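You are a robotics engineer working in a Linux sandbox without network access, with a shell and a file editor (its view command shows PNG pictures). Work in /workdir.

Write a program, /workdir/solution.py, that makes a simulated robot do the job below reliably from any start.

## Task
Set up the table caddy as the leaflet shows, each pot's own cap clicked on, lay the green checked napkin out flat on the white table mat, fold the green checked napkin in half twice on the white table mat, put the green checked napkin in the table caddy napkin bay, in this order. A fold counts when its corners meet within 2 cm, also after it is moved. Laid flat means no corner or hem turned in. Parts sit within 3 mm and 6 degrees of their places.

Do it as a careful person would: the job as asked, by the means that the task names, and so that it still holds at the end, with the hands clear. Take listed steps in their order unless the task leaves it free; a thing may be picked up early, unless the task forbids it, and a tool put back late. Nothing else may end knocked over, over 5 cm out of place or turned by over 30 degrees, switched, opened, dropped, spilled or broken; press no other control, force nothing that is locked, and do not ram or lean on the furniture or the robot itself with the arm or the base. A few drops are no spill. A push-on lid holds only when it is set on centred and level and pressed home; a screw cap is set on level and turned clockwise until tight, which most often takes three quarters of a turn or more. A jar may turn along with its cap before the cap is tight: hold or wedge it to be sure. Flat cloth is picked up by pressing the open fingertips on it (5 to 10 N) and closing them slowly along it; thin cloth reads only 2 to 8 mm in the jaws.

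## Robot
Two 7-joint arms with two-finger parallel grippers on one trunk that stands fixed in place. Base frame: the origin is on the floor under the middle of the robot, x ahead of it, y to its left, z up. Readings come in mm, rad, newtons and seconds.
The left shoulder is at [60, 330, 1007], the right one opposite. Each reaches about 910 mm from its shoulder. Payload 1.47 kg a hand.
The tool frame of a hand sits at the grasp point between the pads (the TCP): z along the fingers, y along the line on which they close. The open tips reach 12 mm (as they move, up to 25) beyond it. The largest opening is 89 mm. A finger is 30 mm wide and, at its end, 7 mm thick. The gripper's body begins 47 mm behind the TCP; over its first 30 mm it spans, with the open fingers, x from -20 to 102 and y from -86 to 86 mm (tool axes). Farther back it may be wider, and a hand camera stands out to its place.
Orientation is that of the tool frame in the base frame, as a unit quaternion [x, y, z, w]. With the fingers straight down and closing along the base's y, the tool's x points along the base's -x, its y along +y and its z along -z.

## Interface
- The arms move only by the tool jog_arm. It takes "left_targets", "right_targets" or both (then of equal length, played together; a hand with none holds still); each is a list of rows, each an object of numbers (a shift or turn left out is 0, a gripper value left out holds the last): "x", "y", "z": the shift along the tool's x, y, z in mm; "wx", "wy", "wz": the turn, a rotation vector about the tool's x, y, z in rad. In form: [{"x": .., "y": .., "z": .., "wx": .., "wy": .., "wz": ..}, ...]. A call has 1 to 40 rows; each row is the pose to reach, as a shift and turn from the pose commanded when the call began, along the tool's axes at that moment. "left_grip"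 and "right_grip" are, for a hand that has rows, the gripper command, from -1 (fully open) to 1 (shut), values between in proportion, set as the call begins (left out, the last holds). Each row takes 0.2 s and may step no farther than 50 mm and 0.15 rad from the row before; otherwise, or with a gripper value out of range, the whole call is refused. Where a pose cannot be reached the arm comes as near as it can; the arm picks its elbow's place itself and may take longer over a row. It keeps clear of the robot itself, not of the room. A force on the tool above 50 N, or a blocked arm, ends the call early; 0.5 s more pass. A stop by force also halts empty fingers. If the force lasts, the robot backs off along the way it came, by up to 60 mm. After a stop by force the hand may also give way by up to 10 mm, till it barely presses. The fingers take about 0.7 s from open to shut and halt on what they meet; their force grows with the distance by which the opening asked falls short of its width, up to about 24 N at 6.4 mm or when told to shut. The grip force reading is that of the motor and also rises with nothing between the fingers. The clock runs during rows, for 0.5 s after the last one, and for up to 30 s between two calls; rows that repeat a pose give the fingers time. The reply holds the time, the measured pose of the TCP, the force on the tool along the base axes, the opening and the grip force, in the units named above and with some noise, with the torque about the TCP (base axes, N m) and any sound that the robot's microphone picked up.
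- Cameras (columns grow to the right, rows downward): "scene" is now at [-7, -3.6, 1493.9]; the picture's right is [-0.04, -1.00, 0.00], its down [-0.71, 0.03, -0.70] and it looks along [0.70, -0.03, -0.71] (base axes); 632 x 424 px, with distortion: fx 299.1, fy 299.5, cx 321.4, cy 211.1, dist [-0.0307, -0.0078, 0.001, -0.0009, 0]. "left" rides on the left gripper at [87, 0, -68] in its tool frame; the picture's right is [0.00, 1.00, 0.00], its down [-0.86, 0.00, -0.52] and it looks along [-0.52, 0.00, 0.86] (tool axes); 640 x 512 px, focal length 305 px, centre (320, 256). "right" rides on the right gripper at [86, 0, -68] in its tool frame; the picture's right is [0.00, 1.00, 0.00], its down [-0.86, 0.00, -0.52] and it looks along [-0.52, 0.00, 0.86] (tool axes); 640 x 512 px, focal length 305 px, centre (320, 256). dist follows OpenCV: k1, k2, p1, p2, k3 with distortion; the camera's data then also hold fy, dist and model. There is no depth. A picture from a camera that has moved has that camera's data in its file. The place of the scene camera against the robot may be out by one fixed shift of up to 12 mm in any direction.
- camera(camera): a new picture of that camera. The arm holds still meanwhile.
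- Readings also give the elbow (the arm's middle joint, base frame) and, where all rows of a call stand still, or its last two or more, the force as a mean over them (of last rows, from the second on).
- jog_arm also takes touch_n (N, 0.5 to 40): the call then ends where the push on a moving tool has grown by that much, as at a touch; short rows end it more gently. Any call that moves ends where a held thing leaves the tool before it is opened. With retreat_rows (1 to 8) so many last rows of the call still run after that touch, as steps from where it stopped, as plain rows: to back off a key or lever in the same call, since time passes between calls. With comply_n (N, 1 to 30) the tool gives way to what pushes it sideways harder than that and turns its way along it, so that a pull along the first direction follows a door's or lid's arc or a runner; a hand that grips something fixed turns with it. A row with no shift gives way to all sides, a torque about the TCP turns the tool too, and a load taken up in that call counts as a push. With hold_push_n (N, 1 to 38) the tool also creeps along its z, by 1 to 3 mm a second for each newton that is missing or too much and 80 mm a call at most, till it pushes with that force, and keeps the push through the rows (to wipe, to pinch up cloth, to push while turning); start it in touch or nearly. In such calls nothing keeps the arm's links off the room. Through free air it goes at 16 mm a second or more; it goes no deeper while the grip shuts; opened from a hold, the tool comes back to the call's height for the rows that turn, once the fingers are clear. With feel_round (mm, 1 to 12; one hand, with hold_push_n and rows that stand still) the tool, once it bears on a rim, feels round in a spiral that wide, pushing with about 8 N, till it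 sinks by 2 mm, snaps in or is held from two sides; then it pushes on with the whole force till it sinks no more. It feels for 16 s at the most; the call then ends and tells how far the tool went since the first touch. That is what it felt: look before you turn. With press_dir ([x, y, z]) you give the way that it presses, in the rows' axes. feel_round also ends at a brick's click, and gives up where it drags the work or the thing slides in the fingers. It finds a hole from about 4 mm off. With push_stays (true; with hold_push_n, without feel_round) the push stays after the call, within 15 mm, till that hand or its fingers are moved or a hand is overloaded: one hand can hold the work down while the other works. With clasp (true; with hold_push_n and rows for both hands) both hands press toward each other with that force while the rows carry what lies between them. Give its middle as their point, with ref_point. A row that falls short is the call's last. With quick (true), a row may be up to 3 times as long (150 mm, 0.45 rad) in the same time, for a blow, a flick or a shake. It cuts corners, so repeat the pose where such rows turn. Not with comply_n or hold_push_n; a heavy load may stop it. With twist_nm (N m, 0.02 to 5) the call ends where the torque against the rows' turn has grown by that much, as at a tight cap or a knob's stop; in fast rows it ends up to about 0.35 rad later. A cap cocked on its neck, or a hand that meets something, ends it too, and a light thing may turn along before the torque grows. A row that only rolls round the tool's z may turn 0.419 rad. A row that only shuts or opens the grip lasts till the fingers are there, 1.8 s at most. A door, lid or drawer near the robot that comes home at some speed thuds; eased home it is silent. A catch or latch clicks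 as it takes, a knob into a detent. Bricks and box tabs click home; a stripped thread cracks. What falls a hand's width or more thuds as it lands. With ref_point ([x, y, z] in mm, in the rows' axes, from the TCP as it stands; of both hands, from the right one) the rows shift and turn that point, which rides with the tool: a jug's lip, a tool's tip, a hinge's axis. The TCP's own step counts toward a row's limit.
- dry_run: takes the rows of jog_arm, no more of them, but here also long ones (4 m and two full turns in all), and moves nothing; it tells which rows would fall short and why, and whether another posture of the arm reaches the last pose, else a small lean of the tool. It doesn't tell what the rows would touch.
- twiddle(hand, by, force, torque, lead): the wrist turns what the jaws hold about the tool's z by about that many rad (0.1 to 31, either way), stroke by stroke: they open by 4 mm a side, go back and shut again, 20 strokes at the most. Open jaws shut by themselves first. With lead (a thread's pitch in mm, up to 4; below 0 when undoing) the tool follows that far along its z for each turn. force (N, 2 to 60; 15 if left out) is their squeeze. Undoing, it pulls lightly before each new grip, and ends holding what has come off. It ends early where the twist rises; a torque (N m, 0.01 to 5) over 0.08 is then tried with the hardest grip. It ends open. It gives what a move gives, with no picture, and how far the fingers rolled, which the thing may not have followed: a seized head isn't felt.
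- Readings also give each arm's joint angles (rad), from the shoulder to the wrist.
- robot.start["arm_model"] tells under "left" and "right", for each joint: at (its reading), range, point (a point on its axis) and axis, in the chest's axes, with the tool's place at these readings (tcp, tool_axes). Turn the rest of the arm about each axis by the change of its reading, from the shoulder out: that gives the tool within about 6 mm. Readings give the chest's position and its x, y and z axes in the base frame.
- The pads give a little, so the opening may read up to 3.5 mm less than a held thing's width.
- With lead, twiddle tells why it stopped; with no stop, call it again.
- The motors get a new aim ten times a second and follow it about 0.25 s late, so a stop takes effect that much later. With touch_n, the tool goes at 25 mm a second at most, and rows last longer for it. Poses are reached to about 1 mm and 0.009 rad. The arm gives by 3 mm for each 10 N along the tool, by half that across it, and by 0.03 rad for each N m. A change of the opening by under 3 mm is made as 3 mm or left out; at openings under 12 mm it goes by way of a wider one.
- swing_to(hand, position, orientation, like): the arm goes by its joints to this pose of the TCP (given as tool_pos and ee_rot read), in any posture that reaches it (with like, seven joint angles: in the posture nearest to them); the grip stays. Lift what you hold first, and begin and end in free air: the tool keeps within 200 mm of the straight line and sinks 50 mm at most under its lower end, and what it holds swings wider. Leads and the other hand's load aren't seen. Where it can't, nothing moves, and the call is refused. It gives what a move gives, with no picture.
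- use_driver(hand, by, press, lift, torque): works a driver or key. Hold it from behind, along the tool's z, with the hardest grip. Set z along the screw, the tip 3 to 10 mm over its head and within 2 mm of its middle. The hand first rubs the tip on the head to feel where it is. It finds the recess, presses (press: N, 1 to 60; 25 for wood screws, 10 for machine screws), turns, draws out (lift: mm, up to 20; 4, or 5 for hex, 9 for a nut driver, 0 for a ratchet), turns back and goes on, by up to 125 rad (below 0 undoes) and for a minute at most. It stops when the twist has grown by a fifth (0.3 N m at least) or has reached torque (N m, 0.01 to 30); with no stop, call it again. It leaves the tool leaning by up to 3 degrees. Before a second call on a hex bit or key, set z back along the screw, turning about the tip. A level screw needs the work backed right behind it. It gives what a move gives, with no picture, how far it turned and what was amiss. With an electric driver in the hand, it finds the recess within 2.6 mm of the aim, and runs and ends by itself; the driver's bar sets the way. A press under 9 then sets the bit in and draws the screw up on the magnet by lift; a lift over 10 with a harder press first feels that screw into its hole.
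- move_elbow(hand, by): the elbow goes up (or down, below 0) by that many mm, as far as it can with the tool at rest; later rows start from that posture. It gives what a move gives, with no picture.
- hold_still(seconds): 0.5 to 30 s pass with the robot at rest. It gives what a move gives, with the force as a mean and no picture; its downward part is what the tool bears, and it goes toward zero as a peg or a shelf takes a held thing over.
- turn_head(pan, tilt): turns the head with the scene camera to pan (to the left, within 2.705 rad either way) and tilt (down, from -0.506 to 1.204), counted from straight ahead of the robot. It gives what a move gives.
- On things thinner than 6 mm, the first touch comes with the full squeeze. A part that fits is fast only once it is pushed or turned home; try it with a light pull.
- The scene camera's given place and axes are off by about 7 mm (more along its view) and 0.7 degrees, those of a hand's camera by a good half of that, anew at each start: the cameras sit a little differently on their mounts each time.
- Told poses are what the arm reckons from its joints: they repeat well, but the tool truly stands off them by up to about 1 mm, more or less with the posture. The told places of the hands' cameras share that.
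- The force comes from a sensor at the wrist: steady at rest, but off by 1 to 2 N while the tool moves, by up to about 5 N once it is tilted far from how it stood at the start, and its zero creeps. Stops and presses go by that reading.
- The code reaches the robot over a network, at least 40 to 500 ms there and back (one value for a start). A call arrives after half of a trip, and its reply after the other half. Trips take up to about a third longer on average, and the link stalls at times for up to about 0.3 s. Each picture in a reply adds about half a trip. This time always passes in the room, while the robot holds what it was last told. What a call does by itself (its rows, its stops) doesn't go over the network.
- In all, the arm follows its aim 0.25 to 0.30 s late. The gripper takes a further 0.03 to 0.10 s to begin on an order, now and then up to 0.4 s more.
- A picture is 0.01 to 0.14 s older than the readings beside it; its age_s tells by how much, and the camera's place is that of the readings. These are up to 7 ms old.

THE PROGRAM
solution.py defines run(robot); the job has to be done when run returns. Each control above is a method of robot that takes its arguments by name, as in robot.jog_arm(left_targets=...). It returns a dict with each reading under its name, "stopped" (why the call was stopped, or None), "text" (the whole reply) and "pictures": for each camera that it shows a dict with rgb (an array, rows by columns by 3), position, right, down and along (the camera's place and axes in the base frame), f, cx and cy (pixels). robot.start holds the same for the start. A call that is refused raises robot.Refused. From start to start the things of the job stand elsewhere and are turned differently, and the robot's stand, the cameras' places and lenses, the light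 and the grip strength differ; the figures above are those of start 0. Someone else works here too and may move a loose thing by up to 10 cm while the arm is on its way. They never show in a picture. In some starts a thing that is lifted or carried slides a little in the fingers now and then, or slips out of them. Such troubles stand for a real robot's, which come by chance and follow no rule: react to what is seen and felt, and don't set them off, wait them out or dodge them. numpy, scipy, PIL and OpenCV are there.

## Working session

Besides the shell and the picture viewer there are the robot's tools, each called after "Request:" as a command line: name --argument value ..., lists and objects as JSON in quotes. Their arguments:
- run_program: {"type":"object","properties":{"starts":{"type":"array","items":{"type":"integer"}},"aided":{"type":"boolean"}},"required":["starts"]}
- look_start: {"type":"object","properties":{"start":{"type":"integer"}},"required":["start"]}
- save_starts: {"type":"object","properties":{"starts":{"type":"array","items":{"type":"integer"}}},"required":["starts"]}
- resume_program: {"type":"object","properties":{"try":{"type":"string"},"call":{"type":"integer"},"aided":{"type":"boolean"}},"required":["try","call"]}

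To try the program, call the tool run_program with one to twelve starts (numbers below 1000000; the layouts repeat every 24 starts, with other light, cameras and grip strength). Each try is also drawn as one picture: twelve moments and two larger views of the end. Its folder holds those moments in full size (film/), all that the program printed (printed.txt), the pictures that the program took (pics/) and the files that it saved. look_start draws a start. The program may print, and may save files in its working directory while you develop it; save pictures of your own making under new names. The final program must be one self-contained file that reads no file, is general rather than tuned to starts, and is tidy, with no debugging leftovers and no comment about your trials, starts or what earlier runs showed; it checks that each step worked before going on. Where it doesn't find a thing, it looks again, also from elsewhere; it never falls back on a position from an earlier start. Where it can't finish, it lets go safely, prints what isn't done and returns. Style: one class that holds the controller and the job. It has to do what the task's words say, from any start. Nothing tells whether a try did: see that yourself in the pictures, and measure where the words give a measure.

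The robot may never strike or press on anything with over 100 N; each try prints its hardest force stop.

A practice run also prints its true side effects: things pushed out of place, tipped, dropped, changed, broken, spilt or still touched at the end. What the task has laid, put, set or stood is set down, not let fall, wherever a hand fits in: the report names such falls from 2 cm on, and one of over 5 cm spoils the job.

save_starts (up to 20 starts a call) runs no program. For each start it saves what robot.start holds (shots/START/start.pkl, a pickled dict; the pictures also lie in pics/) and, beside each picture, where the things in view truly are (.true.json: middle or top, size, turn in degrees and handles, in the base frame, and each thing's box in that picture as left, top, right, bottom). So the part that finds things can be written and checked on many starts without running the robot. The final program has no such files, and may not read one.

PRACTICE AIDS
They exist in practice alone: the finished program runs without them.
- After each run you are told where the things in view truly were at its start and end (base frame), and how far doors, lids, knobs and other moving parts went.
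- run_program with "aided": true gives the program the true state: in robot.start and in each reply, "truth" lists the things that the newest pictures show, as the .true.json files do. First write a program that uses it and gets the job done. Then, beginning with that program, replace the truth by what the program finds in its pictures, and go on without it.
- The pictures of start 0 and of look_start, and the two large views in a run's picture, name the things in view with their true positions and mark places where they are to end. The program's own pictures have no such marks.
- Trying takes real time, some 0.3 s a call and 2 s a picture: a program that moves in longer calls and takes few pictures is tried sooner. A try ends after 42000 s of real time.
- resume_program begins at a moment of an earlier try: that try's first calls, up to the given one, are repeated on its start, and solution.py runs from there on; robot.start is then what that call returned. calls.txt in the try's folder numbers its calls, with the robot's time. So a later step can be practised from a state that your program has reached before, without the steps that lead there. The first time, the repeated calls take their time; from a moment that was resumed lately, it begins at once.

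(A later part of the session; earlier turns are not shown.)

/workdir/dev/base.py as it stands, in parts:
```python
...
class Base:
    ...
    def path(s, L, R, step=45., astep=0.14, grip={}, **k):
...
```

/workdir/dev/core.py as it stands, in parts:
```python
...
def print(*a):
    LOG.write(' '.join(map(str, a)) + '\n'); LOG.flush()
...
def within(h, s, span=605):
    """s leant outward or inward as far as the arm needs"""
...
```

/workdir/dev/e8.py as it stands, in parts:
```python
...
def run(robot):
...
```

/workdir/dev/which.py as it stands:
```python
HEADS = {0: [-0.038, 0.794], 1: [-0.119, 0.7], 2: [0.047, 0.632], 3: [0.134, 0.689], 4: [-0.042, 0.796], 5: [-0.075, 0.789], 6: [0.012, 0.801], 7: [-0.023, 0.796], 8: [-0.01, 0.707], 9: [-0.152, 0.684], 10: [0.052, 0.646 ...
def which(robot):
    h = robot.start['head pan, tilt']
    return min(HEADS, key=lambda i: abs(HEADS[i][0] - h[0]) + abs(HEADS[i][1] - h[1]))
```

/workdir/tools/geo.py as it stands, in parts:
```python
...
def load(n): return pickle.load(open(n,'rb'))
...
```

Request:
run_program --starts '[0,1,2,3,4,5,6,7,8,9,10,11]' --aided true

```text
start 0: the program crashed; ended at 27 s after 10 calls; force stops 0; side effects: green napkin is still touched; picture: runs/011_start0/film.png
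truly, at the start (base frame, mm): wooden table caddy middle [688.0, -230.0, 756.0], turned -96.0 degrees; salt cellar middle [579.0, -414.0, 778.0], turned 173.0 degrees; pepper pot middle [648.0, -422.0, 778.0], turned 173.0 degrees; toothpick pot middle [718.0, -430.0, 778.0], turned 173.0 degrees; white pot cap middle [640.0, -492.0, 755.0], turned 173.0 degrees; red pot cap middle [709.0, -500.0, 755.0], turned 173.0 degrees; green pot cap middle [570.0, -484.0, 755.0], turned 173.0 degrees; green checked napkin middle [688.0, 350.0, 759.0], its own corners [[692.0, 364.0, 741.0], [604.0, 409.0, 741.0], [657.0, 300.0, 741.0], [834.0, 322.0, 741.0]], 25% lying open; white table mat top [735.0, 79.0, 740.0], turned -90.0 degrees; table caddy napkin bay top [721.0, -233.0, 746.0], turned -96.0 degrees
truly, at the end (base frame, mm): wooden table caddy middle [688.0, -230.0, 756.0], turned -96.0 degrees; salt cellar middle [579.0, -414.0, 778.0], turned 173.0 degrees; pepper pot middle [648.0, -422.0, 778.0], turned 173.0 degrees; toothpick pot middle [718.0, -430.0, 778.0], turned 173.0 degrees; white pot cap middle [640.0, -492.0, 755.0], turned 173.0 degrees; red pot cap middle [709.0, -500.0, 755.0], turned 173.0 degrees; green pot cap middle [570.0, -484.0, 755.0], turned 173.0 degrees; green checked napkin middle [640.0, 192.0, 755.0], its own corners [[645.0, 175.0, 755.0], [591.0, -7.0, 741.0], [657.0, 145.0, 756.0], [662.0, 384.0, 763.0]], 44% lying open; white table mat top [735.0, 79.0, 740.0], turned -90.0 degrees; table caddy napkin bay top [721.0, -233.0, 746.0], turned -96.0 degrees; table caddy leaflet middle [1026.0, -142.0, 873.0], turned -98.0 degrees
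Traceback (most recent call last):
  File "solution.py", line 207, in run
    c = cloth_contour(b.look('right', 'kite'))
                      ~~~~~~^^^^^^^^^^^^^^^^^
  File "solution.py", line 93, in look
    r = s.call('camera', camera=cam)
  File "solution.py", line 48, in call
    if r['left_elbow'][1] > 385 and s.last['time'] > 6: print('   ! ELBOW', r['left_elbow'], r['left_joint angles'])
       ~^^^^^^^^^^^^^^
KeyError: 'left_elbow'

start 1: the program crashed; ended at 26 s after 10 calls; force stops 0; side effects: green napkin is still touched; picture: runs/011_start1/film.png
truly, at the start (base frame, mm): wooden table caddy middle [696.0, -240.0, 756.0], turned -78.0 degrees; salt cellar middle [605.0, -418.0, 778.0], turned 180.0 degrees; pepper pot middle [675.0, -418.0, 778.0], turned 180.0 degrees; toothpick pot middle [745.0, -418.0, 778.0], turned 180.0 degrees; white pot cap middle [675.0, -488.0, 755.0], turned 180.0 degrees; red pot cap middle [745.0, -488.0, 755.0], turned 180.0 degrees; green pot cap middle [605.0, -488.0, 755.0], turned 180.0 degrees; green checked napkin middle [688.0, 350.0, 759.0], its own corners [[692.0, 364.0, 741.0], [604.0, 409.0, 741.0], [657.0, 300.0, 741.0], [834.0, 322.0, 741.0]], 25% lying open; white table mat top [735.0, 79.0, 740.0], turned -90.0 degrees; table caddy napkin bay top [728.0, -233.0, 746.0], turned -78.0 degrees
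truly, at the end (base frame, mm): wooden table caddy middle [696.0, -240.0, 756.0], turned -78.0 degrees; salt cellar middle [605.0, -418.0, 778.0], turned 180.0 degrees; pepper pot middle [675.0, -418.0, 778.0], turned 180.0 degrees; toothpick pot middle [745.0, -418.0, 778.0], turned 180.0 degrees; white pot cap middle [675.0, -488.0, 755.0], turned 180.0 degrees; red pot cap middle [745.0, -488.0, 755.0], turned 180.0 degrees; green pot cap middle [605.0, -488.0, 755.0], turned 180.0 degrees; green checked napkin middle [638.0, 194.0, 753.0], its own corners [[660.0, 192.0, 748.0], [570.0, 8.0, 742.0], [672.0, 189.0, 757.0], [662.0, 386.0, 760.0]], 46% lying open; white table mat top [735.0, 79.0, 740.0], turned -90.0 degrees; table caddy napkin bay top [728.0, -233.0, 746.0], turned -78.0 degrees
Traceback (most recent call last):
  File "solution.py", line 207, in run
    c = cloth_contour(b.look('right', 'kite'))
                      ~~~~~~^^^^^^^^^^^^^^^^^
  File "solution.py", line 93, in look
    r = s.call('camera', camera=cam)
  File "solution.py", line 48, in call
    if r['left_elbow'][1] > 385 and s.last['time'] > 6: print('   ! ELBOW', r['left_elbow'], r['left_joint angles'])
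       ~^^^^^^^^^^^^^^
KeyError: 'left_elbow'

start 2: the program crashed; ended at 27 s after 10 calls; force stops 0; side effects: green napkin is still touched; picture: runs/011_start2/film.png
truly, at the start (base frame, mm): wooden table caddy middle [729.0, -226.0, 756.0], turned -98.0 degrees; salt cellar middle [620.0, -430.0, 778.0], turned -173.0 degrees; pepper pot middle [689.0, -422.0, 778.0], turned -173.0 degrees; toothpick pot middle [759.0, -414.0, 778.0], turned -173.0 degrees; white pot cap middle [697.0, -491.0, 755.0], turned -173.0 degrees; red pot cap middle [767.0, -483.0, 755.0], turned -173.0 degrees; green pot cap middle [628.0, -499.0, 755.0], turned -173.0 degrees; green checked napkin middle [688.0, 350.0, 759.0], its own corners [[692.0, 364.0, 741.0], [604.0, 409.0, 741.0], [657.0, 300.0, 741.0], [834.0, 322.0, 741.0]], 25% lying open; white table mat top [735.0, 79.0, 740.0], turned -90.0 degrees; table caddy napkin bay top [762.0, -231.0, 746.0], turned -98.0 degrees
truly, at the end (base frame, mm): wooden table caddy middle [729.0, -226.0, 756.0], turned -98.0 degrees; salt cellar middle [620.0, -430.0, 778.0], turned -173.0 degrees; pepper pot middle [689.0, -422.0, 778.0], turned -173.0 degrees; toothpick pot middle [759.0, -414.0, 778.0], turned -173.0 degrees; white pot cap middle [697.0, -491.0, 755.0], turned -173.0 degrees; red pot cap middle [767.0, -483.0, 755.0], turned -173.0 degrees; green pot cap middle [628.0, -499.0, 755.0], turned -173.0 degrees; green checked napkin middle [624.0, 192.0, 752.0], its own corners [[642.0, 183.0, 748.0], [593.0, -17.0, 742.0], [653.0, 186.0, 741.0], [662.0, 386.0, 763.0]], 51% lying open; white table mat top [735.0, 79.0, 740.0], turned -90.0 degrees; table caddy napkin bay top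 [762.0, -231.0, 746.0], turned -98.0 degrees
Traceback (most recent call last):
  File "solution.py", line 207, in run
    c = cloth_contour(b.look('right', 'kite'))
                      ~~~~~~^^^^^^^^^^^^^^^^^
  File "solution.py", line 93, in look
    r = s.call('camera', camera=cam)
  File "solution.py", line 48, in call
    if r['left_elbow'][1] > 385 and s.last['time'] > 6: print('   ! ELBOW', r['left_elbow'], r['left_joint angles'])
       ~^^^^^^^^^^^^^^
KeyError: 'left_elbow'

start 3: the program crashed; ended at 25 s after 10 calls; force stops 0; side effects: green napkin is still touched; picture: runs/011_start3/film.png
truly, at the start (base frame, mm): wooden table caddy middle [700.0, -219.0, 756.0], turned -100.0 degrees; salt cellar middle [574.0, -427.0, 778.0], turned -173.0 degrees; pepper pot middle [644.0, -418.0, 778.0], turned -173.0 degrees; toothpick pot middle [713.0, -410.0, 778.0], turned -173.0 degrees; white pot cap middle [652.0, -488.0, 755.0], turned -173.0 degrees; red pot cap middle [722.0, -479.0, 755.0], turned -173.0 degrees; green pot cap middle [583.0, -496.0, 755.0], turned -173.0 degrees; green checked napkin middle [688.0, 350.0, 759.0], its own corners [[692.0, 364.0, 741.0], [604.0, 409.0, 741.0], [657.0, 300.0, 741.0], [834.0, 322.0, 741.0]], 25% lying open; white table mat top [735.0, 79.0, 740.0], turned -90.0 degrees; table caddy napkin bay top [733.0, -225.0, 746.0], turned -100.0 degrees
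truly, at the end (base frame, mm): wooden table caddy middle [700.0, -219.0, 756.0], turned -100.0 degrees; salt cellar middle [574.0, -427.0, 778.0], turned -173.0 degrees; pepper pot middle [644.0, -418.0, 778.0], turned -173.0 degrees; toothpick pot middle [713.0, -410.0, 778.0], turned -173.0 degrees; white pot cap middle [652.0, -488.0, 755.0], turned -173.0 degrees; red pot cap middle [722.0, -479.0, 755.0], turned -173.0 degrees; green pot cap middle [583.0, -496.0, 755.0], turned -173.0 degrees; green checked napkin middle [638.0, 195.0, 756.0], its own corners [[666.0, 190.0, 749.0], [591.0, 1.0, 741.0], [655.0, 176.0, 741.0], [662.0, 387.0, 762.0]], 41% lying open; white table mat top [735.0, 79.0, 740.0], turned -90.0 degrees; table caddy napkin bay top [733.0, -225.0, 746.0], turned -100.0 degrees; table caddy leaflet middle [1040.0, -85.0, 873.0], turned -97.0 degrees
Traceback (most recent call last):
  File "solution.py", line 207, in run
    c = cloth_contour(b.look('right', 'kite'))
                      ~~~~~~^^^^^^^^^^^^^^^^^
  File "solution.py", line 93, in look
    r = s.call('camera', camera=cam)
  File "solution.py", line 48, in call
    if r['left_elbow'][1] > 385 and s.last['time'] > 6: print('   ! ELBOW', r['left_elbow'], r['left_joint angles'])
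       ~^^^^^^^^^^^^^^
KeyError: 'left_elbow'

start 4: the program crashed; ended at 26 s after 10 calls; force stops 0; side effects: green napkin is still touched; picture: runs/011_start4/film.png
truly, at the start (base frame, mm): wooden table caddy middle [713.0, -215.0, 756.0], turned -83.0 degrees; salt cellar middle [606.0, -400.0, 778.0], turned 166.0 degrees; pepper pot middle [673.0, -417.0, 778.0], turned 166.0 degrees; toothpick pot middle [741.0, -434.0, 778.0], turned 166.0 degrees; white pot cap middle [656.0, -485.0, 755.0], turned 166.0 degrees; red pot cap middle [724.0, -502.0, 755.0], turned 166.0 degrees; green pot cap middle [589.0, -468.0, 755.0], turned 166.0 degrees; green checked napkin middle [688.0, 350.0, 759.0], its own corners [[692.0, 364.0, 741.0], [604.0, 409.0, 741.0], [657.0, 300.0, 741.0], [834.0, 322.0, 741.0]], 25% lying open; white table mat top [735.0, 79.0, 740.0], turned -90.0 degrees; table caddy napkin bay top [746.0, -210.0, 746.0], turned -83.0 degrees
truly, at the end (base frame, mm): wooden table caddy middle [713.0, -215.0, 756.0], turned -83.0 degrees; salt cellar middle [606.0, -400.0, 778.0], turned 166.0 degrees; pepper pot middle [673.0, -417.0, 778.0], turned 166.0 degrees; toothpick pot middle [741.0, -434.0, 778.0], turned 166.0 degrees; white pot cap middle [656.0, -485.0, 755.0], turned 166.0 degrees; red pot cap middle [724.0, -502.0, 755.0], turned 166.0 degrees; green pot cap middle [589.0, -468.0, 755.0], turned 166.0 degrees; green checked napkin middle [655.0, 194.0, 755.0], its own corners [[647.0, 157.0, 745.0], [600.0, 4.0, 741.0], [671.0, 193.0, 741.0], [664.0, 383.0, 764.0]], 46% lying open; white table mat top [735.0, 79.0, 740.0], turned -90.0 degrees; table caddy napkin bay top [746.0, -210.0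, 746.0], turned -83.0 degrees; table caddy leaflet middle [1021.0, -103.0, 873.0], turned -100.0 degrees
Traceback (most recent call last):
  File "solution.py", line 207, in run
    c = cloth_contour(b.look('right', 'kite'))
                      ~~~~~~^^^^^^^^^^^^^^^^^
  File "solution.py", line 93, in look
    r = s.call('camera', camera=cam)
  File "solution.py", line 48, in call
    if r['left_elbow'][1] > 385 and s.last['time'] > 6: print('   ! ELBOW', r['left_elbow'], r['left_joint angles'])
       ~^^^^^^^^^^^^^^
KeyError: 'left_elbow'

start 5: the program crashed; ended at 26 s after 10 calls; force stops 0; side effects: green napkin is still touched; picture: runs/011_start5/film.png
truly, at the start (base frame, mm): wooden table caddy middle [733.0, -250.0, 756.0], turned -91.0 degrees; salt cellar middle [605.0, -418.0, 778.0], turned 180.0 degrees; pepper pot middle [675.0, -418.0, 778.0], turned 180.0 degrees; toothpick pot middle [745.0, -418.0, 778.0], turned 180.0 degrees; white pot cap middle [675.0, -488.0, 755.0], turned 180.0 degrees; red pot cap middle [745.0, -488.0, 755.0], turned 180.0 degrees; green pot cap middle [605.0, -488.0, 755.0], turned 180.0 degrees; green checked napkin middle [688.0, 350.0, 759.0], its own corners [[692.0, 364.0, 741.0], [604.0, 409.0, 741.0], [657.0, 300.0, 741.0], [834.0, 322.0, 741.0]], 25% lying open; white table mat top [735.0, 79.0, 740.0], turned -90.0 degrees; table caddy napkin bay top [766.0, -250.0, 746.0], turned -91.0 degrees; little grey board middle [675.0, -453.0, 744.0], turned -90.0 degrees
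truly, at the end (base frame, mm): wooden table caddy middle [733.0, -250.0, 756.0], turned -91.0 degrees; salt cellar middle [605.0, -418.0, 778.0], turned 180.0 degrees; pepper pot middle [675.0, -418.0, 778.0], turned 180.0 degrees; toothpick pot middle [745.0, -418.0, 778.0], turned 180.0 degrees; white pot cap middle [675.0, -488.0, 755.0], turned 180.0 degrees; red pot cap middle [745.0, -488.0, 755.0], turned 180.0 degrees; green pot cap middle [605.0, -488.0, 755.0], turned 180.0 degrees; green checked napkin middle [651.0, 200.0, 756.0], its own corners [[647.0, 165.0, 741.0], [586.0, 17.0, 742.0], [681.0, 221.0, 741.0], [662.0, 388.0, 763.0]], 43% lying open; white table mat top [735.0, 79.0, 740.0], turned -90.0 degrees; table caddy napkin bay top [766.0, -250.0, 746.0], turned -91.0 degrees; table caddy leaflet middle [1040.0, -73.0, 873.0], turned -92.0 degrees
Traceback (most recent call last):
  File "solution.py", line 207, in run
    c = cloth_contour(b.look('right', 'kite'))
                      ~~~~~~^^^^^^^^^^^^^^^^^
  File "solution.py", line 93, in look
    r = s.call('camera', camera=cam)
  File "solution.py", line 48, in call
    if r['left_elbow'][1] > 385 and s.last['time'] > 6: print('   ! ELBOW', r['left_elbow'], r['left_joint angles'])
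       ~^^^^^^^^^^^^^^
KeyError: 'left_elbow'

start 6: the program crashed; ended at 25 s after 10 calls; force stops 0; side effects: green napkin is still touched; picture: runs/011_start6/film.png
truly, at the start (base frame, mm): wooden table caddy middle [692.0, -217.0, 756.0], turned -82.0 degrees; salt cellar middle [600.0, -424.0, 778.0], turned -178.0 degrees; pepper pot middle [670.0, -422.0, 778.0], turned -178.0 degrees; toothpick pot middle [740.0, -420.0, 778.0], turned -178.0 degrees; white pot cap middle [672.0, -492.0, 755.0], turned -178.0 degrees; red pot cap middle [742.0, -490.0, 755.0], turned -178.0 degrees; green pot cap middle [602.0, -494.0, 755.0], turned -178.0 degrees; green checked napkin middle [688.0, 350.0, 759.0], its own corners [[692.0, 364.0, 741.0], [604.0, 409.0, 741.0], [657.0, 300.0, 741.0], [834.0, 322.0, 741.0]], 25% lying open; white table mat top [735.0, 79.0, 740.0], turned -90.0 degrees; table caddy napkin bay top [725.0, -213.0, 746.0], turned -82.0 degrees
truly, at the end (base frame, mm): wooden table caddy middle [692.0, -217.0, 756.0], turned -82.0 degrees; salt cellar middle [600.0, -424.0, 778.0], turned -178.0 degrees; pepper pot middle [670.0, -422.0, 778.0], turned -178.0 degrees; toothpick pot middle [740.0, -420.0, 778.0], turned -178.0 degrees; white pot cap middle [672.0, -492.0, 755.0], turned -178.0 degrees; red pot cap middle [742.0, -490.0, 755.0], turned -178.0 degrees; green pot cap middle [602.0, -494.0, 755.0], turned -178.0 degrees; green checked napkin middle [650.0, 194.0, 756.0], its own corners [[637.0, 173.0, 741.0], [577.0, 17.0, 742.0], [679.0, 217.0, 741.0], [662.0, 386.0, 762.0]], 44% lying open; white table mat top [735.0, 79.0, 740.0], turned -90.0 degrees; table caddy napkin bay top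 [725.0, -213.0, 746.0], turned -82.0 degrees; table caddy leaflet middle [1018.0, -93.0, 873.0], turned -97.0 degrees
Traceback (most recent call last):
  File "solution.py", line 207, in run
    c = cloth_contour(b.look('right', 'kite'))
                      ~~~~~~^^^^^^^^^^^^^^^^^
  File "solution.py", line 93, in look
    r = s.call('camera', camera=cam)
  File "solution.py", line 48, in call
    if r['left_elbow'][1] > 385 and s.last['time'] > 6: print('   ! ELBOW', r['left_elbow'], r['left_joint angles'])
       ~^^^^^^^^^^^^^^
KeyError: 'left_elbow'

start 7: the program crashed; ended at 25 s after 10 calls; force stops 0; side effects: green napkin is still touched; picture: runs/011_start7/film.png
truly, at the start (base frame, mm): wooden table caddy middle [702.0, -218.0, 756.0], turned -71.0 degrees; salt cellar middle [603.0, -422.0, 778.0], turned -176.0 degrees; pepper pot middle [673.0, -418.0, 778.0], turned -176.0 degrees; toothpick pot middle [743.0, -413.0, 778.0], turned -176.0 degrees; white pot cap middle [678.0, -487.0, 755.0], turned -176.0 degrees; red pot cap middle [748.0, -483.0, 755.0], turned -176.0 degrees; green pot cap middle [608.0, -492.0, 755.0], turned -176.0 degrees; green checked napkin middle [688.0, 350.0, 759.0], its own corners [[692.0, 364.0, 741.0], [604.0, 409.0, 741.0], [657.0, 300.0, 741.0], [834.0, 322.0, 741.0]], 25% lying open; white table mat top [735.0, 79.0, 740.0], turned -90.0 degrees; table caddy napkin bay top [733.0, -208.0, 746.0], turned -71.0 degrees
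truly, at the end (base frame, mm): wooden table caddy middle [702.0, -218.0, 756.0], turned -71.0 degrees; salt cellar middle [603.0, -422.0, 778.0], turned -176.0 degrees; pepper pot middle [673.0, -418.0, 778.0], turned -176.0 degrees; toothpick pot middle [743.0, -413.0, 778.0], turned -176.0 degrees; white pot cap middle [678.0, -487.0, 755.0], turned -176.0 degrees; red pot cap middle [748.0, -483.0, 755.0], turned -176.0 degrees; green pot cap middle [608.0, -492.0, 755.0], turned -176.0 degrees; green checked napkin middle [625.0, 192.0, 753.0], its own corners [[640.0, 156.0, 741.0], [575.0, -13.0, 742.0], [694.0, 201.0, 741.0], [662.0, 388.0, 761.0]], 47% lying open; white table mat top [735.0, 79.0, 740.0], turned -90.0 degrees; table caddy napkin bay top [733.0, -208.0, 746.0], turned -71.0 degrees; table caddy leaflet middle [1036.0, -120.0, 873.0], turned -98.0 degrees
Traceback (most recent call last):
  File "solution.py", line 207, in run
    c = cloth_contour(b.look('right', 'kite'))
                      ~~~~~~^^^^^^^^^^^^^^^^^
  File "solution.py", line 93, in look
    r = s.call('camera', camera=cam)
  File "solution.py", line 48, in call
    if r['left_elbow'][1] > 385 and s.last['time'] > 6: print('   ! ELBOW', r['left_elbow'], r['left_joint angles'])
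       ~^^^^^^^^^^^^^^
KeyError: 'left_elbow'

start 8: the program crashed; ended at 27 s after 10 calls; force stops 0; side effects: green napkin is still touched; picture: runs/011_start8/film.png
truly, at the start (base frame, mm): wooden table caddy middle [725.0, -229.0, 756.0], turned -82.0 degrees; salt cellar middle [621.0, -428.0, 778.0], turned -172.0 degrees; pepper pot middle [691.0, -419.0, 778.0], turned -172.0 degrees; toothpick pot middle [760.0, -409.0, 778.0], turned -172.0 degrees; white pot cap middle [700.0, -488.0, 755.0], turned -172.0 degrees; red pot cap middle [770.0, -478.0, 755.0], turned -172.0 degrees; green pot cap middle [631.0, -498.0, 755.0], turned -172.0 degrees; green checked napkin middle [688.0, 350.0, 759.0], its own corners [[692.0, 364.0, 741.0], [604.0, 409.0, 741.0], [657.0, 300.0, 741.0], [834.0, 322.0, 741.0]], 25% lying open; white table mat top [735.0, 79.0, 740.0], turned -90.0 degrees; table caddy napkin bay top [758.0, -224.0, 746.0], turned -82.0 degrees
truly, at the end (base frame, mm): wooden table caddy middle [725.0, -229.0, 756.0], turned -82.0 degrees; salt cellar middle [621.0, -428.0, 778.0], turned -172.0 degrees; pepper pot middle [691.0, -419.0, 778.0], turned -172.0 degrees; toothpick pot middle [760.0, -409.0, 778.0], turned -172.0 degrees; white pot cap middle [700.0, -488.0, 755.0], turned -172.0 degrees; red pot cap middle [770.0, -478.0, 755.0], turned -172.0 degrees; green pot cap middle [631.0, -498.0, 755.0], turned -172.0 degrees; green checked napkin middle [643.0, 189.0, 755.0], its own corners [[670.0, 191.0, 747.0], [585.0, -11.0, 741.0], [660.0, 180.0, 741.0], [662.0, 385.0, 763.0]], 46% lying open; white table mat top [735.0, 79.0, 740.0], turned -90.0 degrees; table caddy napkin bay top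 [758.0, -224.0, 746.0], turned -82.0 degrees
Traceback (most recent call last):
  File "solution.py", line 207, in run
    c = cloth_contour(b.look('right', 'kite'))
                      ~~~~~~^^^^^^^^^^^^^^^^^
  File "solution.py", line 93, in look
    r = s.call('camera', camera=cam)
  File "solution.py", line 48, in call
    if r['left_elbow'][1] > 385 and s.last['time'] > 6: print('   ! ELBOW', r['left_elbow'], r['left_joint angles'])
       ~^^^^^^^^^^^^^^
KeyError: 'left_elbow'

start 9: the program crashed; ended at 30 s after 10 calls; force stops 0; side effects: green napkin is still touched; picture: runs/011_start9/film.png
truly, at the start (base frame, mm): wooden table caddy middle [723.0, -243.0, 756.0], turned -93.0 degrees; salt cellar middle [581.0, -423.0, 778.0], turned 180.0 degrees; pepper pot middle [651.0, -423.0, 778.0], turned 180.0 degrees; toothpick pot middle [721.0, -423.0, 778.0], turned 180.0 degrees; white pot cap middle [650.0, -493.0, 755.0], turned 180.0 degrees; red pot cap middle [720.0, -493.0, 755.0], turned 180.0 degrees; green pot cap middle [580.0, -493.0, 755.0], turned 180.0 degrees; green checked napkin middle [688.0, 350.0, 759.0], its own corners [[692.0, 364.0, 741.0], [604.0, 409.0, 741.0], [657.0, 300.0, 741.0], [834.0, 322.0, 741.0]], 25% lying open; white table mat top [735.0, 79.0, 740.0], turned -90.0 degrees; table caddy napkin bay top [756.0, -245.0, 746.0], turned -93.0 degrees
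truly, at the end (base frame, mm): wooden table caddy middle [723.0, -243.0, 756.0], turned -93.0 degrees; salt cellar middle [581.0, -423.0, 778.0], turned 180.0 degrees; pepper pot middle [651.0, -423.0, 778.0], turned 180.0 degrees; toothpick pot middle [721.0, -423.0, 778.0], turned 180.0 degrees; white pot cap middle [650.0, -493.0, 755.0], turned 180.0 degrees; red pot cap middle [720.0, -493.0, 755.0], turned 180.0 degrees; green pot cap middle [580.0, -493.0, 755.0], turned 180.0 degrees; green checked napkin middle [656.0, 187.0, 754.0], its own corners [[669.0, 175.0, 741.0], [596.0, -10.0, 742.0], [674.0, 181.0, 743.0], [663.0, 384.0, 762.0]], 45% lying open; white table mat top [735.0, 79.0, 740.0], turned -90.0 degrees; table caddy napkin bay top [756.0, -245.0, 746.0], turned -93.0 degrees; table caddy leaflet middle [1044.0, -70.0, 873.0], turned -78.0 degrees
Traceback (most recent call last):
  File "solution.py", line 207, in run
    c = cloth_contour(b.look('right', 'kite'))
                      ~~~~~~^^^^^^^^^^^^^^^^^
  File "solution.py", line 93, in look
    r = s.call('camera', camera=cam)
  File "solution.py", line 48, in call
    if r['left_elbow'][1] > 385 and s.last['time'] > 6: print('   ! ELBOW', r['left_elbow'], r['left_joint angles'])
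       ~^^^^^^^^^^^^^^
KeyError: 'left_elbow'

start 10: the program crashed; ended at 25 s after 10 calls; force stops 0; side effects: green napkin is still touched; picture: runs/011_start10/film.png
truly, at the start (base frame, mm): wooden table caddy middle [707.0, -222.0, 756.0], turned -91.0 degrees; salt cellar middle [612.0, -418.0, 778.0], turned 177.0 degrees; pepper pot middle [682.0, -421.0, 778.0], turned 177.0 degrees; toothpick pot middle [752.0, -425.0, 778.0], turned 177.0 degrees; white pot cap middle [679.0, -491.0, 755.0], turned 177.0 degrees; red pot cap middle [749.0, -495.0, 755.0], turned 177.0 degrees; green pot cap middle [609.0, -488.0, 755.0], turned 177.0 degrees; green checked napkin middle [688.0, 350.0, 759.0], its own corners [[692.0, 364.0, 741.0], [604.0, 409.0, 741.0], [657.0, 300.0, 741.0], [834.0, 322.0, 741.0]], 25% lying open; white table mat top [735.0, 79.0, 740.0], turned -90.0 degrees; table caddy napkin bay top [740.0, -222.0, 746.0], turned -91.0 degrees
truly, at the end (base frame, mm): wooden table caddy middle [707.0, -222.0, 756.0], turned -91.0 degrees; salt cellar middle [612.0, -418.0, 778.0], turned 177.0 degrees; pepper pot middle [682.0, -421.0, 778.0], turned 177.0 degrees; toothpick pot middle [752.0, -425.0, 778.0], turned 177.0 degrees; white pot cap middle [679.0, -491.0, 755.0], turned 177.0 degrees; red pot cap middle [749.0, -495.0, 755.0], turned 177.0 degrees; green pot cap middle [609.0, -488.0, 755.0], turned 177.0 degrees; green checked napkin middle [643.0, 198.0, 757.0], its own corners [[677.0, 187.0, 741.0], [558.0, 39.0, 742.0], [655.0, 156.0, 741.0], [662.0, 388.0, 762.0]], 44% lying open; white table mat top [735.0, 79.0, 740.0], turned -90.0 degrees; table caddy napkin bay top [740.0, -222.0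, 746.0], turned -91.0 degrees; table caddy leaflet middle [1034.0, -133.0, 873.0], turned -93.0 degrees
Traceback (most recent call last):
  File "solution.py", line 207, in run
    c = cloth_contour(b.look('right', 'kite'))
                      ~~~~~~^^^^^^^^^^^^^^^^^
  File "solution.py", line 93, in look
    r = s.call('camera', camera=cam)
  File "solution.py", line 48, in call
    if r['left_elbow'][1] > 385 and s.last['time'] > 6: print('   ! ELBOW', r['left_elbow'], r['left_joint angles'])
       ~^^^^^^^^^^^^^^
KeyError: 'left_elbow'

start 11: the program crashed; ended at 25 s after 10 calls; force stops 0; side effects: green napkin is still touched; picture: runs/011_start11/film.png
truly, at the start (base frame, mm): wooden table caddy middle [711.0, -233.0, 756.0], turned -84.0 degrees; salt cellar middle [590.0, -408.0, 778.0], turned 171.0 degrees; pepper pot middle [659.0, -419.0, 778.0], turned 171.0 degrees; toothpick pot middle [728.0, -429.0, 778.0], turned 171.0 degrees; white pot cap middle [649.0, -488.0, 755.0], turned 171.0 degrees; red pot cap middle [718.0, -498.0, 755.0], turned 171.0 degrees; green pot cap middle [579.0, -478.0, 755.0], turned 171.0 degrees; green checked napkin middle [688.0, 350.0, 759.0], its own corners [[692.0, 364.0, 741.0], [604.0, 409.0, 741.0], [657.0, 300.0, 741.0], [834.0, 322.0, 741.0]], 25% lying open; white table mat top [735.0, 79.0, 740.0], turned -90.0 degrees; table caddy napkin bay top [744.0, -229.0, 746.0], turned -84.0 degrees
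truly, at the end (base frame, mm): wooden table caddy middle [711.0, -233.0, 756.0], turned -84.0 degrees; salt cellar middle [590.0, -408.0, 778.0], turned 171.0 degrees; pepper pot middle [659.0, -419.0, 778.0], turned 171.0 degrees; toothpick pot middle [728.0, -429.0, 778.0], turned 171.0 degrees; white pot cap middle [649.0, -488.0, 755.0], turned 171.0 degrees; red pot cap middle [718.0, -498.0, 755.0], turned 171.0 degrees; green pot cap middle [579.0, -478.0, 755.0], turned 171.0 degrees; green checked napkin middle [639.0, 192.0, 756.0], its own corners [[629.0, 160.0, 741.0], [585.0, -5.0, 742.0], [683.0, 204.0, 740.0], [663.0, 386.0, 762.0]], 45% lying open; white table mat top [735.0, 79.0, 740.0], turned -90.0 degrees; table caddy napkin bay top [744.0, -229.0, 746.0], turned -84.0 degrees
Traceback (most recent call last):
  File "solution.py", line 207, in run
    c = cloth_contour(b.look('right', 'kite'))
                      ~~~~~~^^^^^^^^^^^^^^^^^
  File "solution.py", line 93, in look
    r = s.call('camera', camera=cam)
  File "solution.py", line 48, in call
    if r['left_elbow'][1] > 385 and s.last['time'] > 6: print('   ! ELBOW', r['left_elbow'], r['left_joint angles'])
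       ~^^^^^^^^^^^^^^
KeyError: 'left_elbow'
```

```bash
cd /workdir; sed -i "s/if r\['left_elbow'\]\[1\] > 385 and/if 'left_elbow' in r and r['left_elbow'][1] > 385 and/" dev/core.py
cat > tools/mock.py <<'E'
"""Kinematic stand-in: checks row limits and replays saved pictures. usage: mock.py START pkl..."""
import sys, os, pickle, numpy as np, runpy, tempfile
from scipy.spatial.transform import Rotation as Rot
class Refused(Exception): pass
class Mock:
    Refused = Refused
    def __init__(s, start, pics):
        s.start = pickle.load(open(f'/workdir/shots/{start}/start.pkl', 'rb')); s.pics = pics; s.n = 0
        s.start.setdefault('truth', [])
        s.st = {k: v for k, v in s.start.items() if k not in ('pictures', 'truth', 'arm_model')}; s.st['text'] = 'taken'; s.st['stopped'] = None
    def out(s): s.n += 1; return dict(s.st)
    def jog_arm(s, **k):
        for h in ('left', 'right'):
            rows = k.get(h + '_targets')
            if not rows: continue
            assert 1 <= len(rows) <= 40
            p0 = np.array(s.st[h + '_tool_pos']); R0 = Rot.from_quat(s.st[h + '_ee_rot']); p, R = np.zeros(3), Rot.identity()
            for r in rows:
                q = np.array([r.get(a, 0) for a in 'xyz']); Q = Rot.from_rotvec([r.get(a, 0) for a in ('wx', 'wy', 'wz')])
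                if np.linalg.norm(q - p) > 50 or (R.inv() * Q).magnitude() > 0.15: raise Refused(f'row too long {np.linalg.norm(q-p)} {(R.inv()*Q).magnitude()}')
                p, R = q, Q
            if k.get('touch_n'): p = p * 0.3
            s.st[h + '_tool_pos'] = (p0 + R0.apply(p)).tolist(); s.st[h + '_ee_rot'] = (R0 * R).as_quat().tolist()
            if h + '_grip' in k: assert -1 <= k[h + '_grip'] <= 1; s.st[h + '_grip_width'] = max(2., (1 - k[h + '_grip']) * 44.5)
        s.st['time'] = round(s.st['time'] + 0.5 + 0.2 * len(rows or k.get('left_targets')), 1)
        return s.out()
    def swing_to(s, hand, position, orientation, like=None):
        s.st[hand + '_tool_pos'] = list(position); s.st[hand + '_ee_rot'] = list(orientation); s.st['time'] += 2; return s.out()
    def camera(s, camera):
        D = pickle.load(open(s.pics.pop(0) if len(s.pics) > 1 else s.pics[0], 'rb'))
        return {'text': 'taken', 'stopped': None, 'pictures': {camera: D['pic']}, 'truth': D.get('truth')}
    def hold_still(s, seconds): return s.out()
    def turn_head(s, pan, tilt): return s.out()
    def move_elbow(s, hand, by): return s.out()
if __name__ == '__main__':
    pics = [os.path.abspath(p) for p in sys.argv[2:]]; os.chdir(tempfile.mkdtemp())
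    m = Mock(int(sys.argv[1]), pics); runpy.run_path('/workdir/solution.py')['run'](m); print('ok', m.n, 'calls', m.st['time'], 's', os.getcwd())
E
cat dev/core.py dev/which.py dev/vis.py dev/e8.py > solution.py
d=runs/010_start1; for k in 0 6 11; do python3 tools/mock.py $k $d/p01* $d/p02* $d/p03* $d/p04* $d/p06* $d/p07* $d/p08* 2>&1 | tail -4; done
```

```text
ok 67 calls 121.1 s /tmp/tmpazytyfbo
ok 72 calls 127.6 s /tmp/tmpid4ct05z
ok 72 calls 134.6 s /tmp/tmpouzxl33f
```

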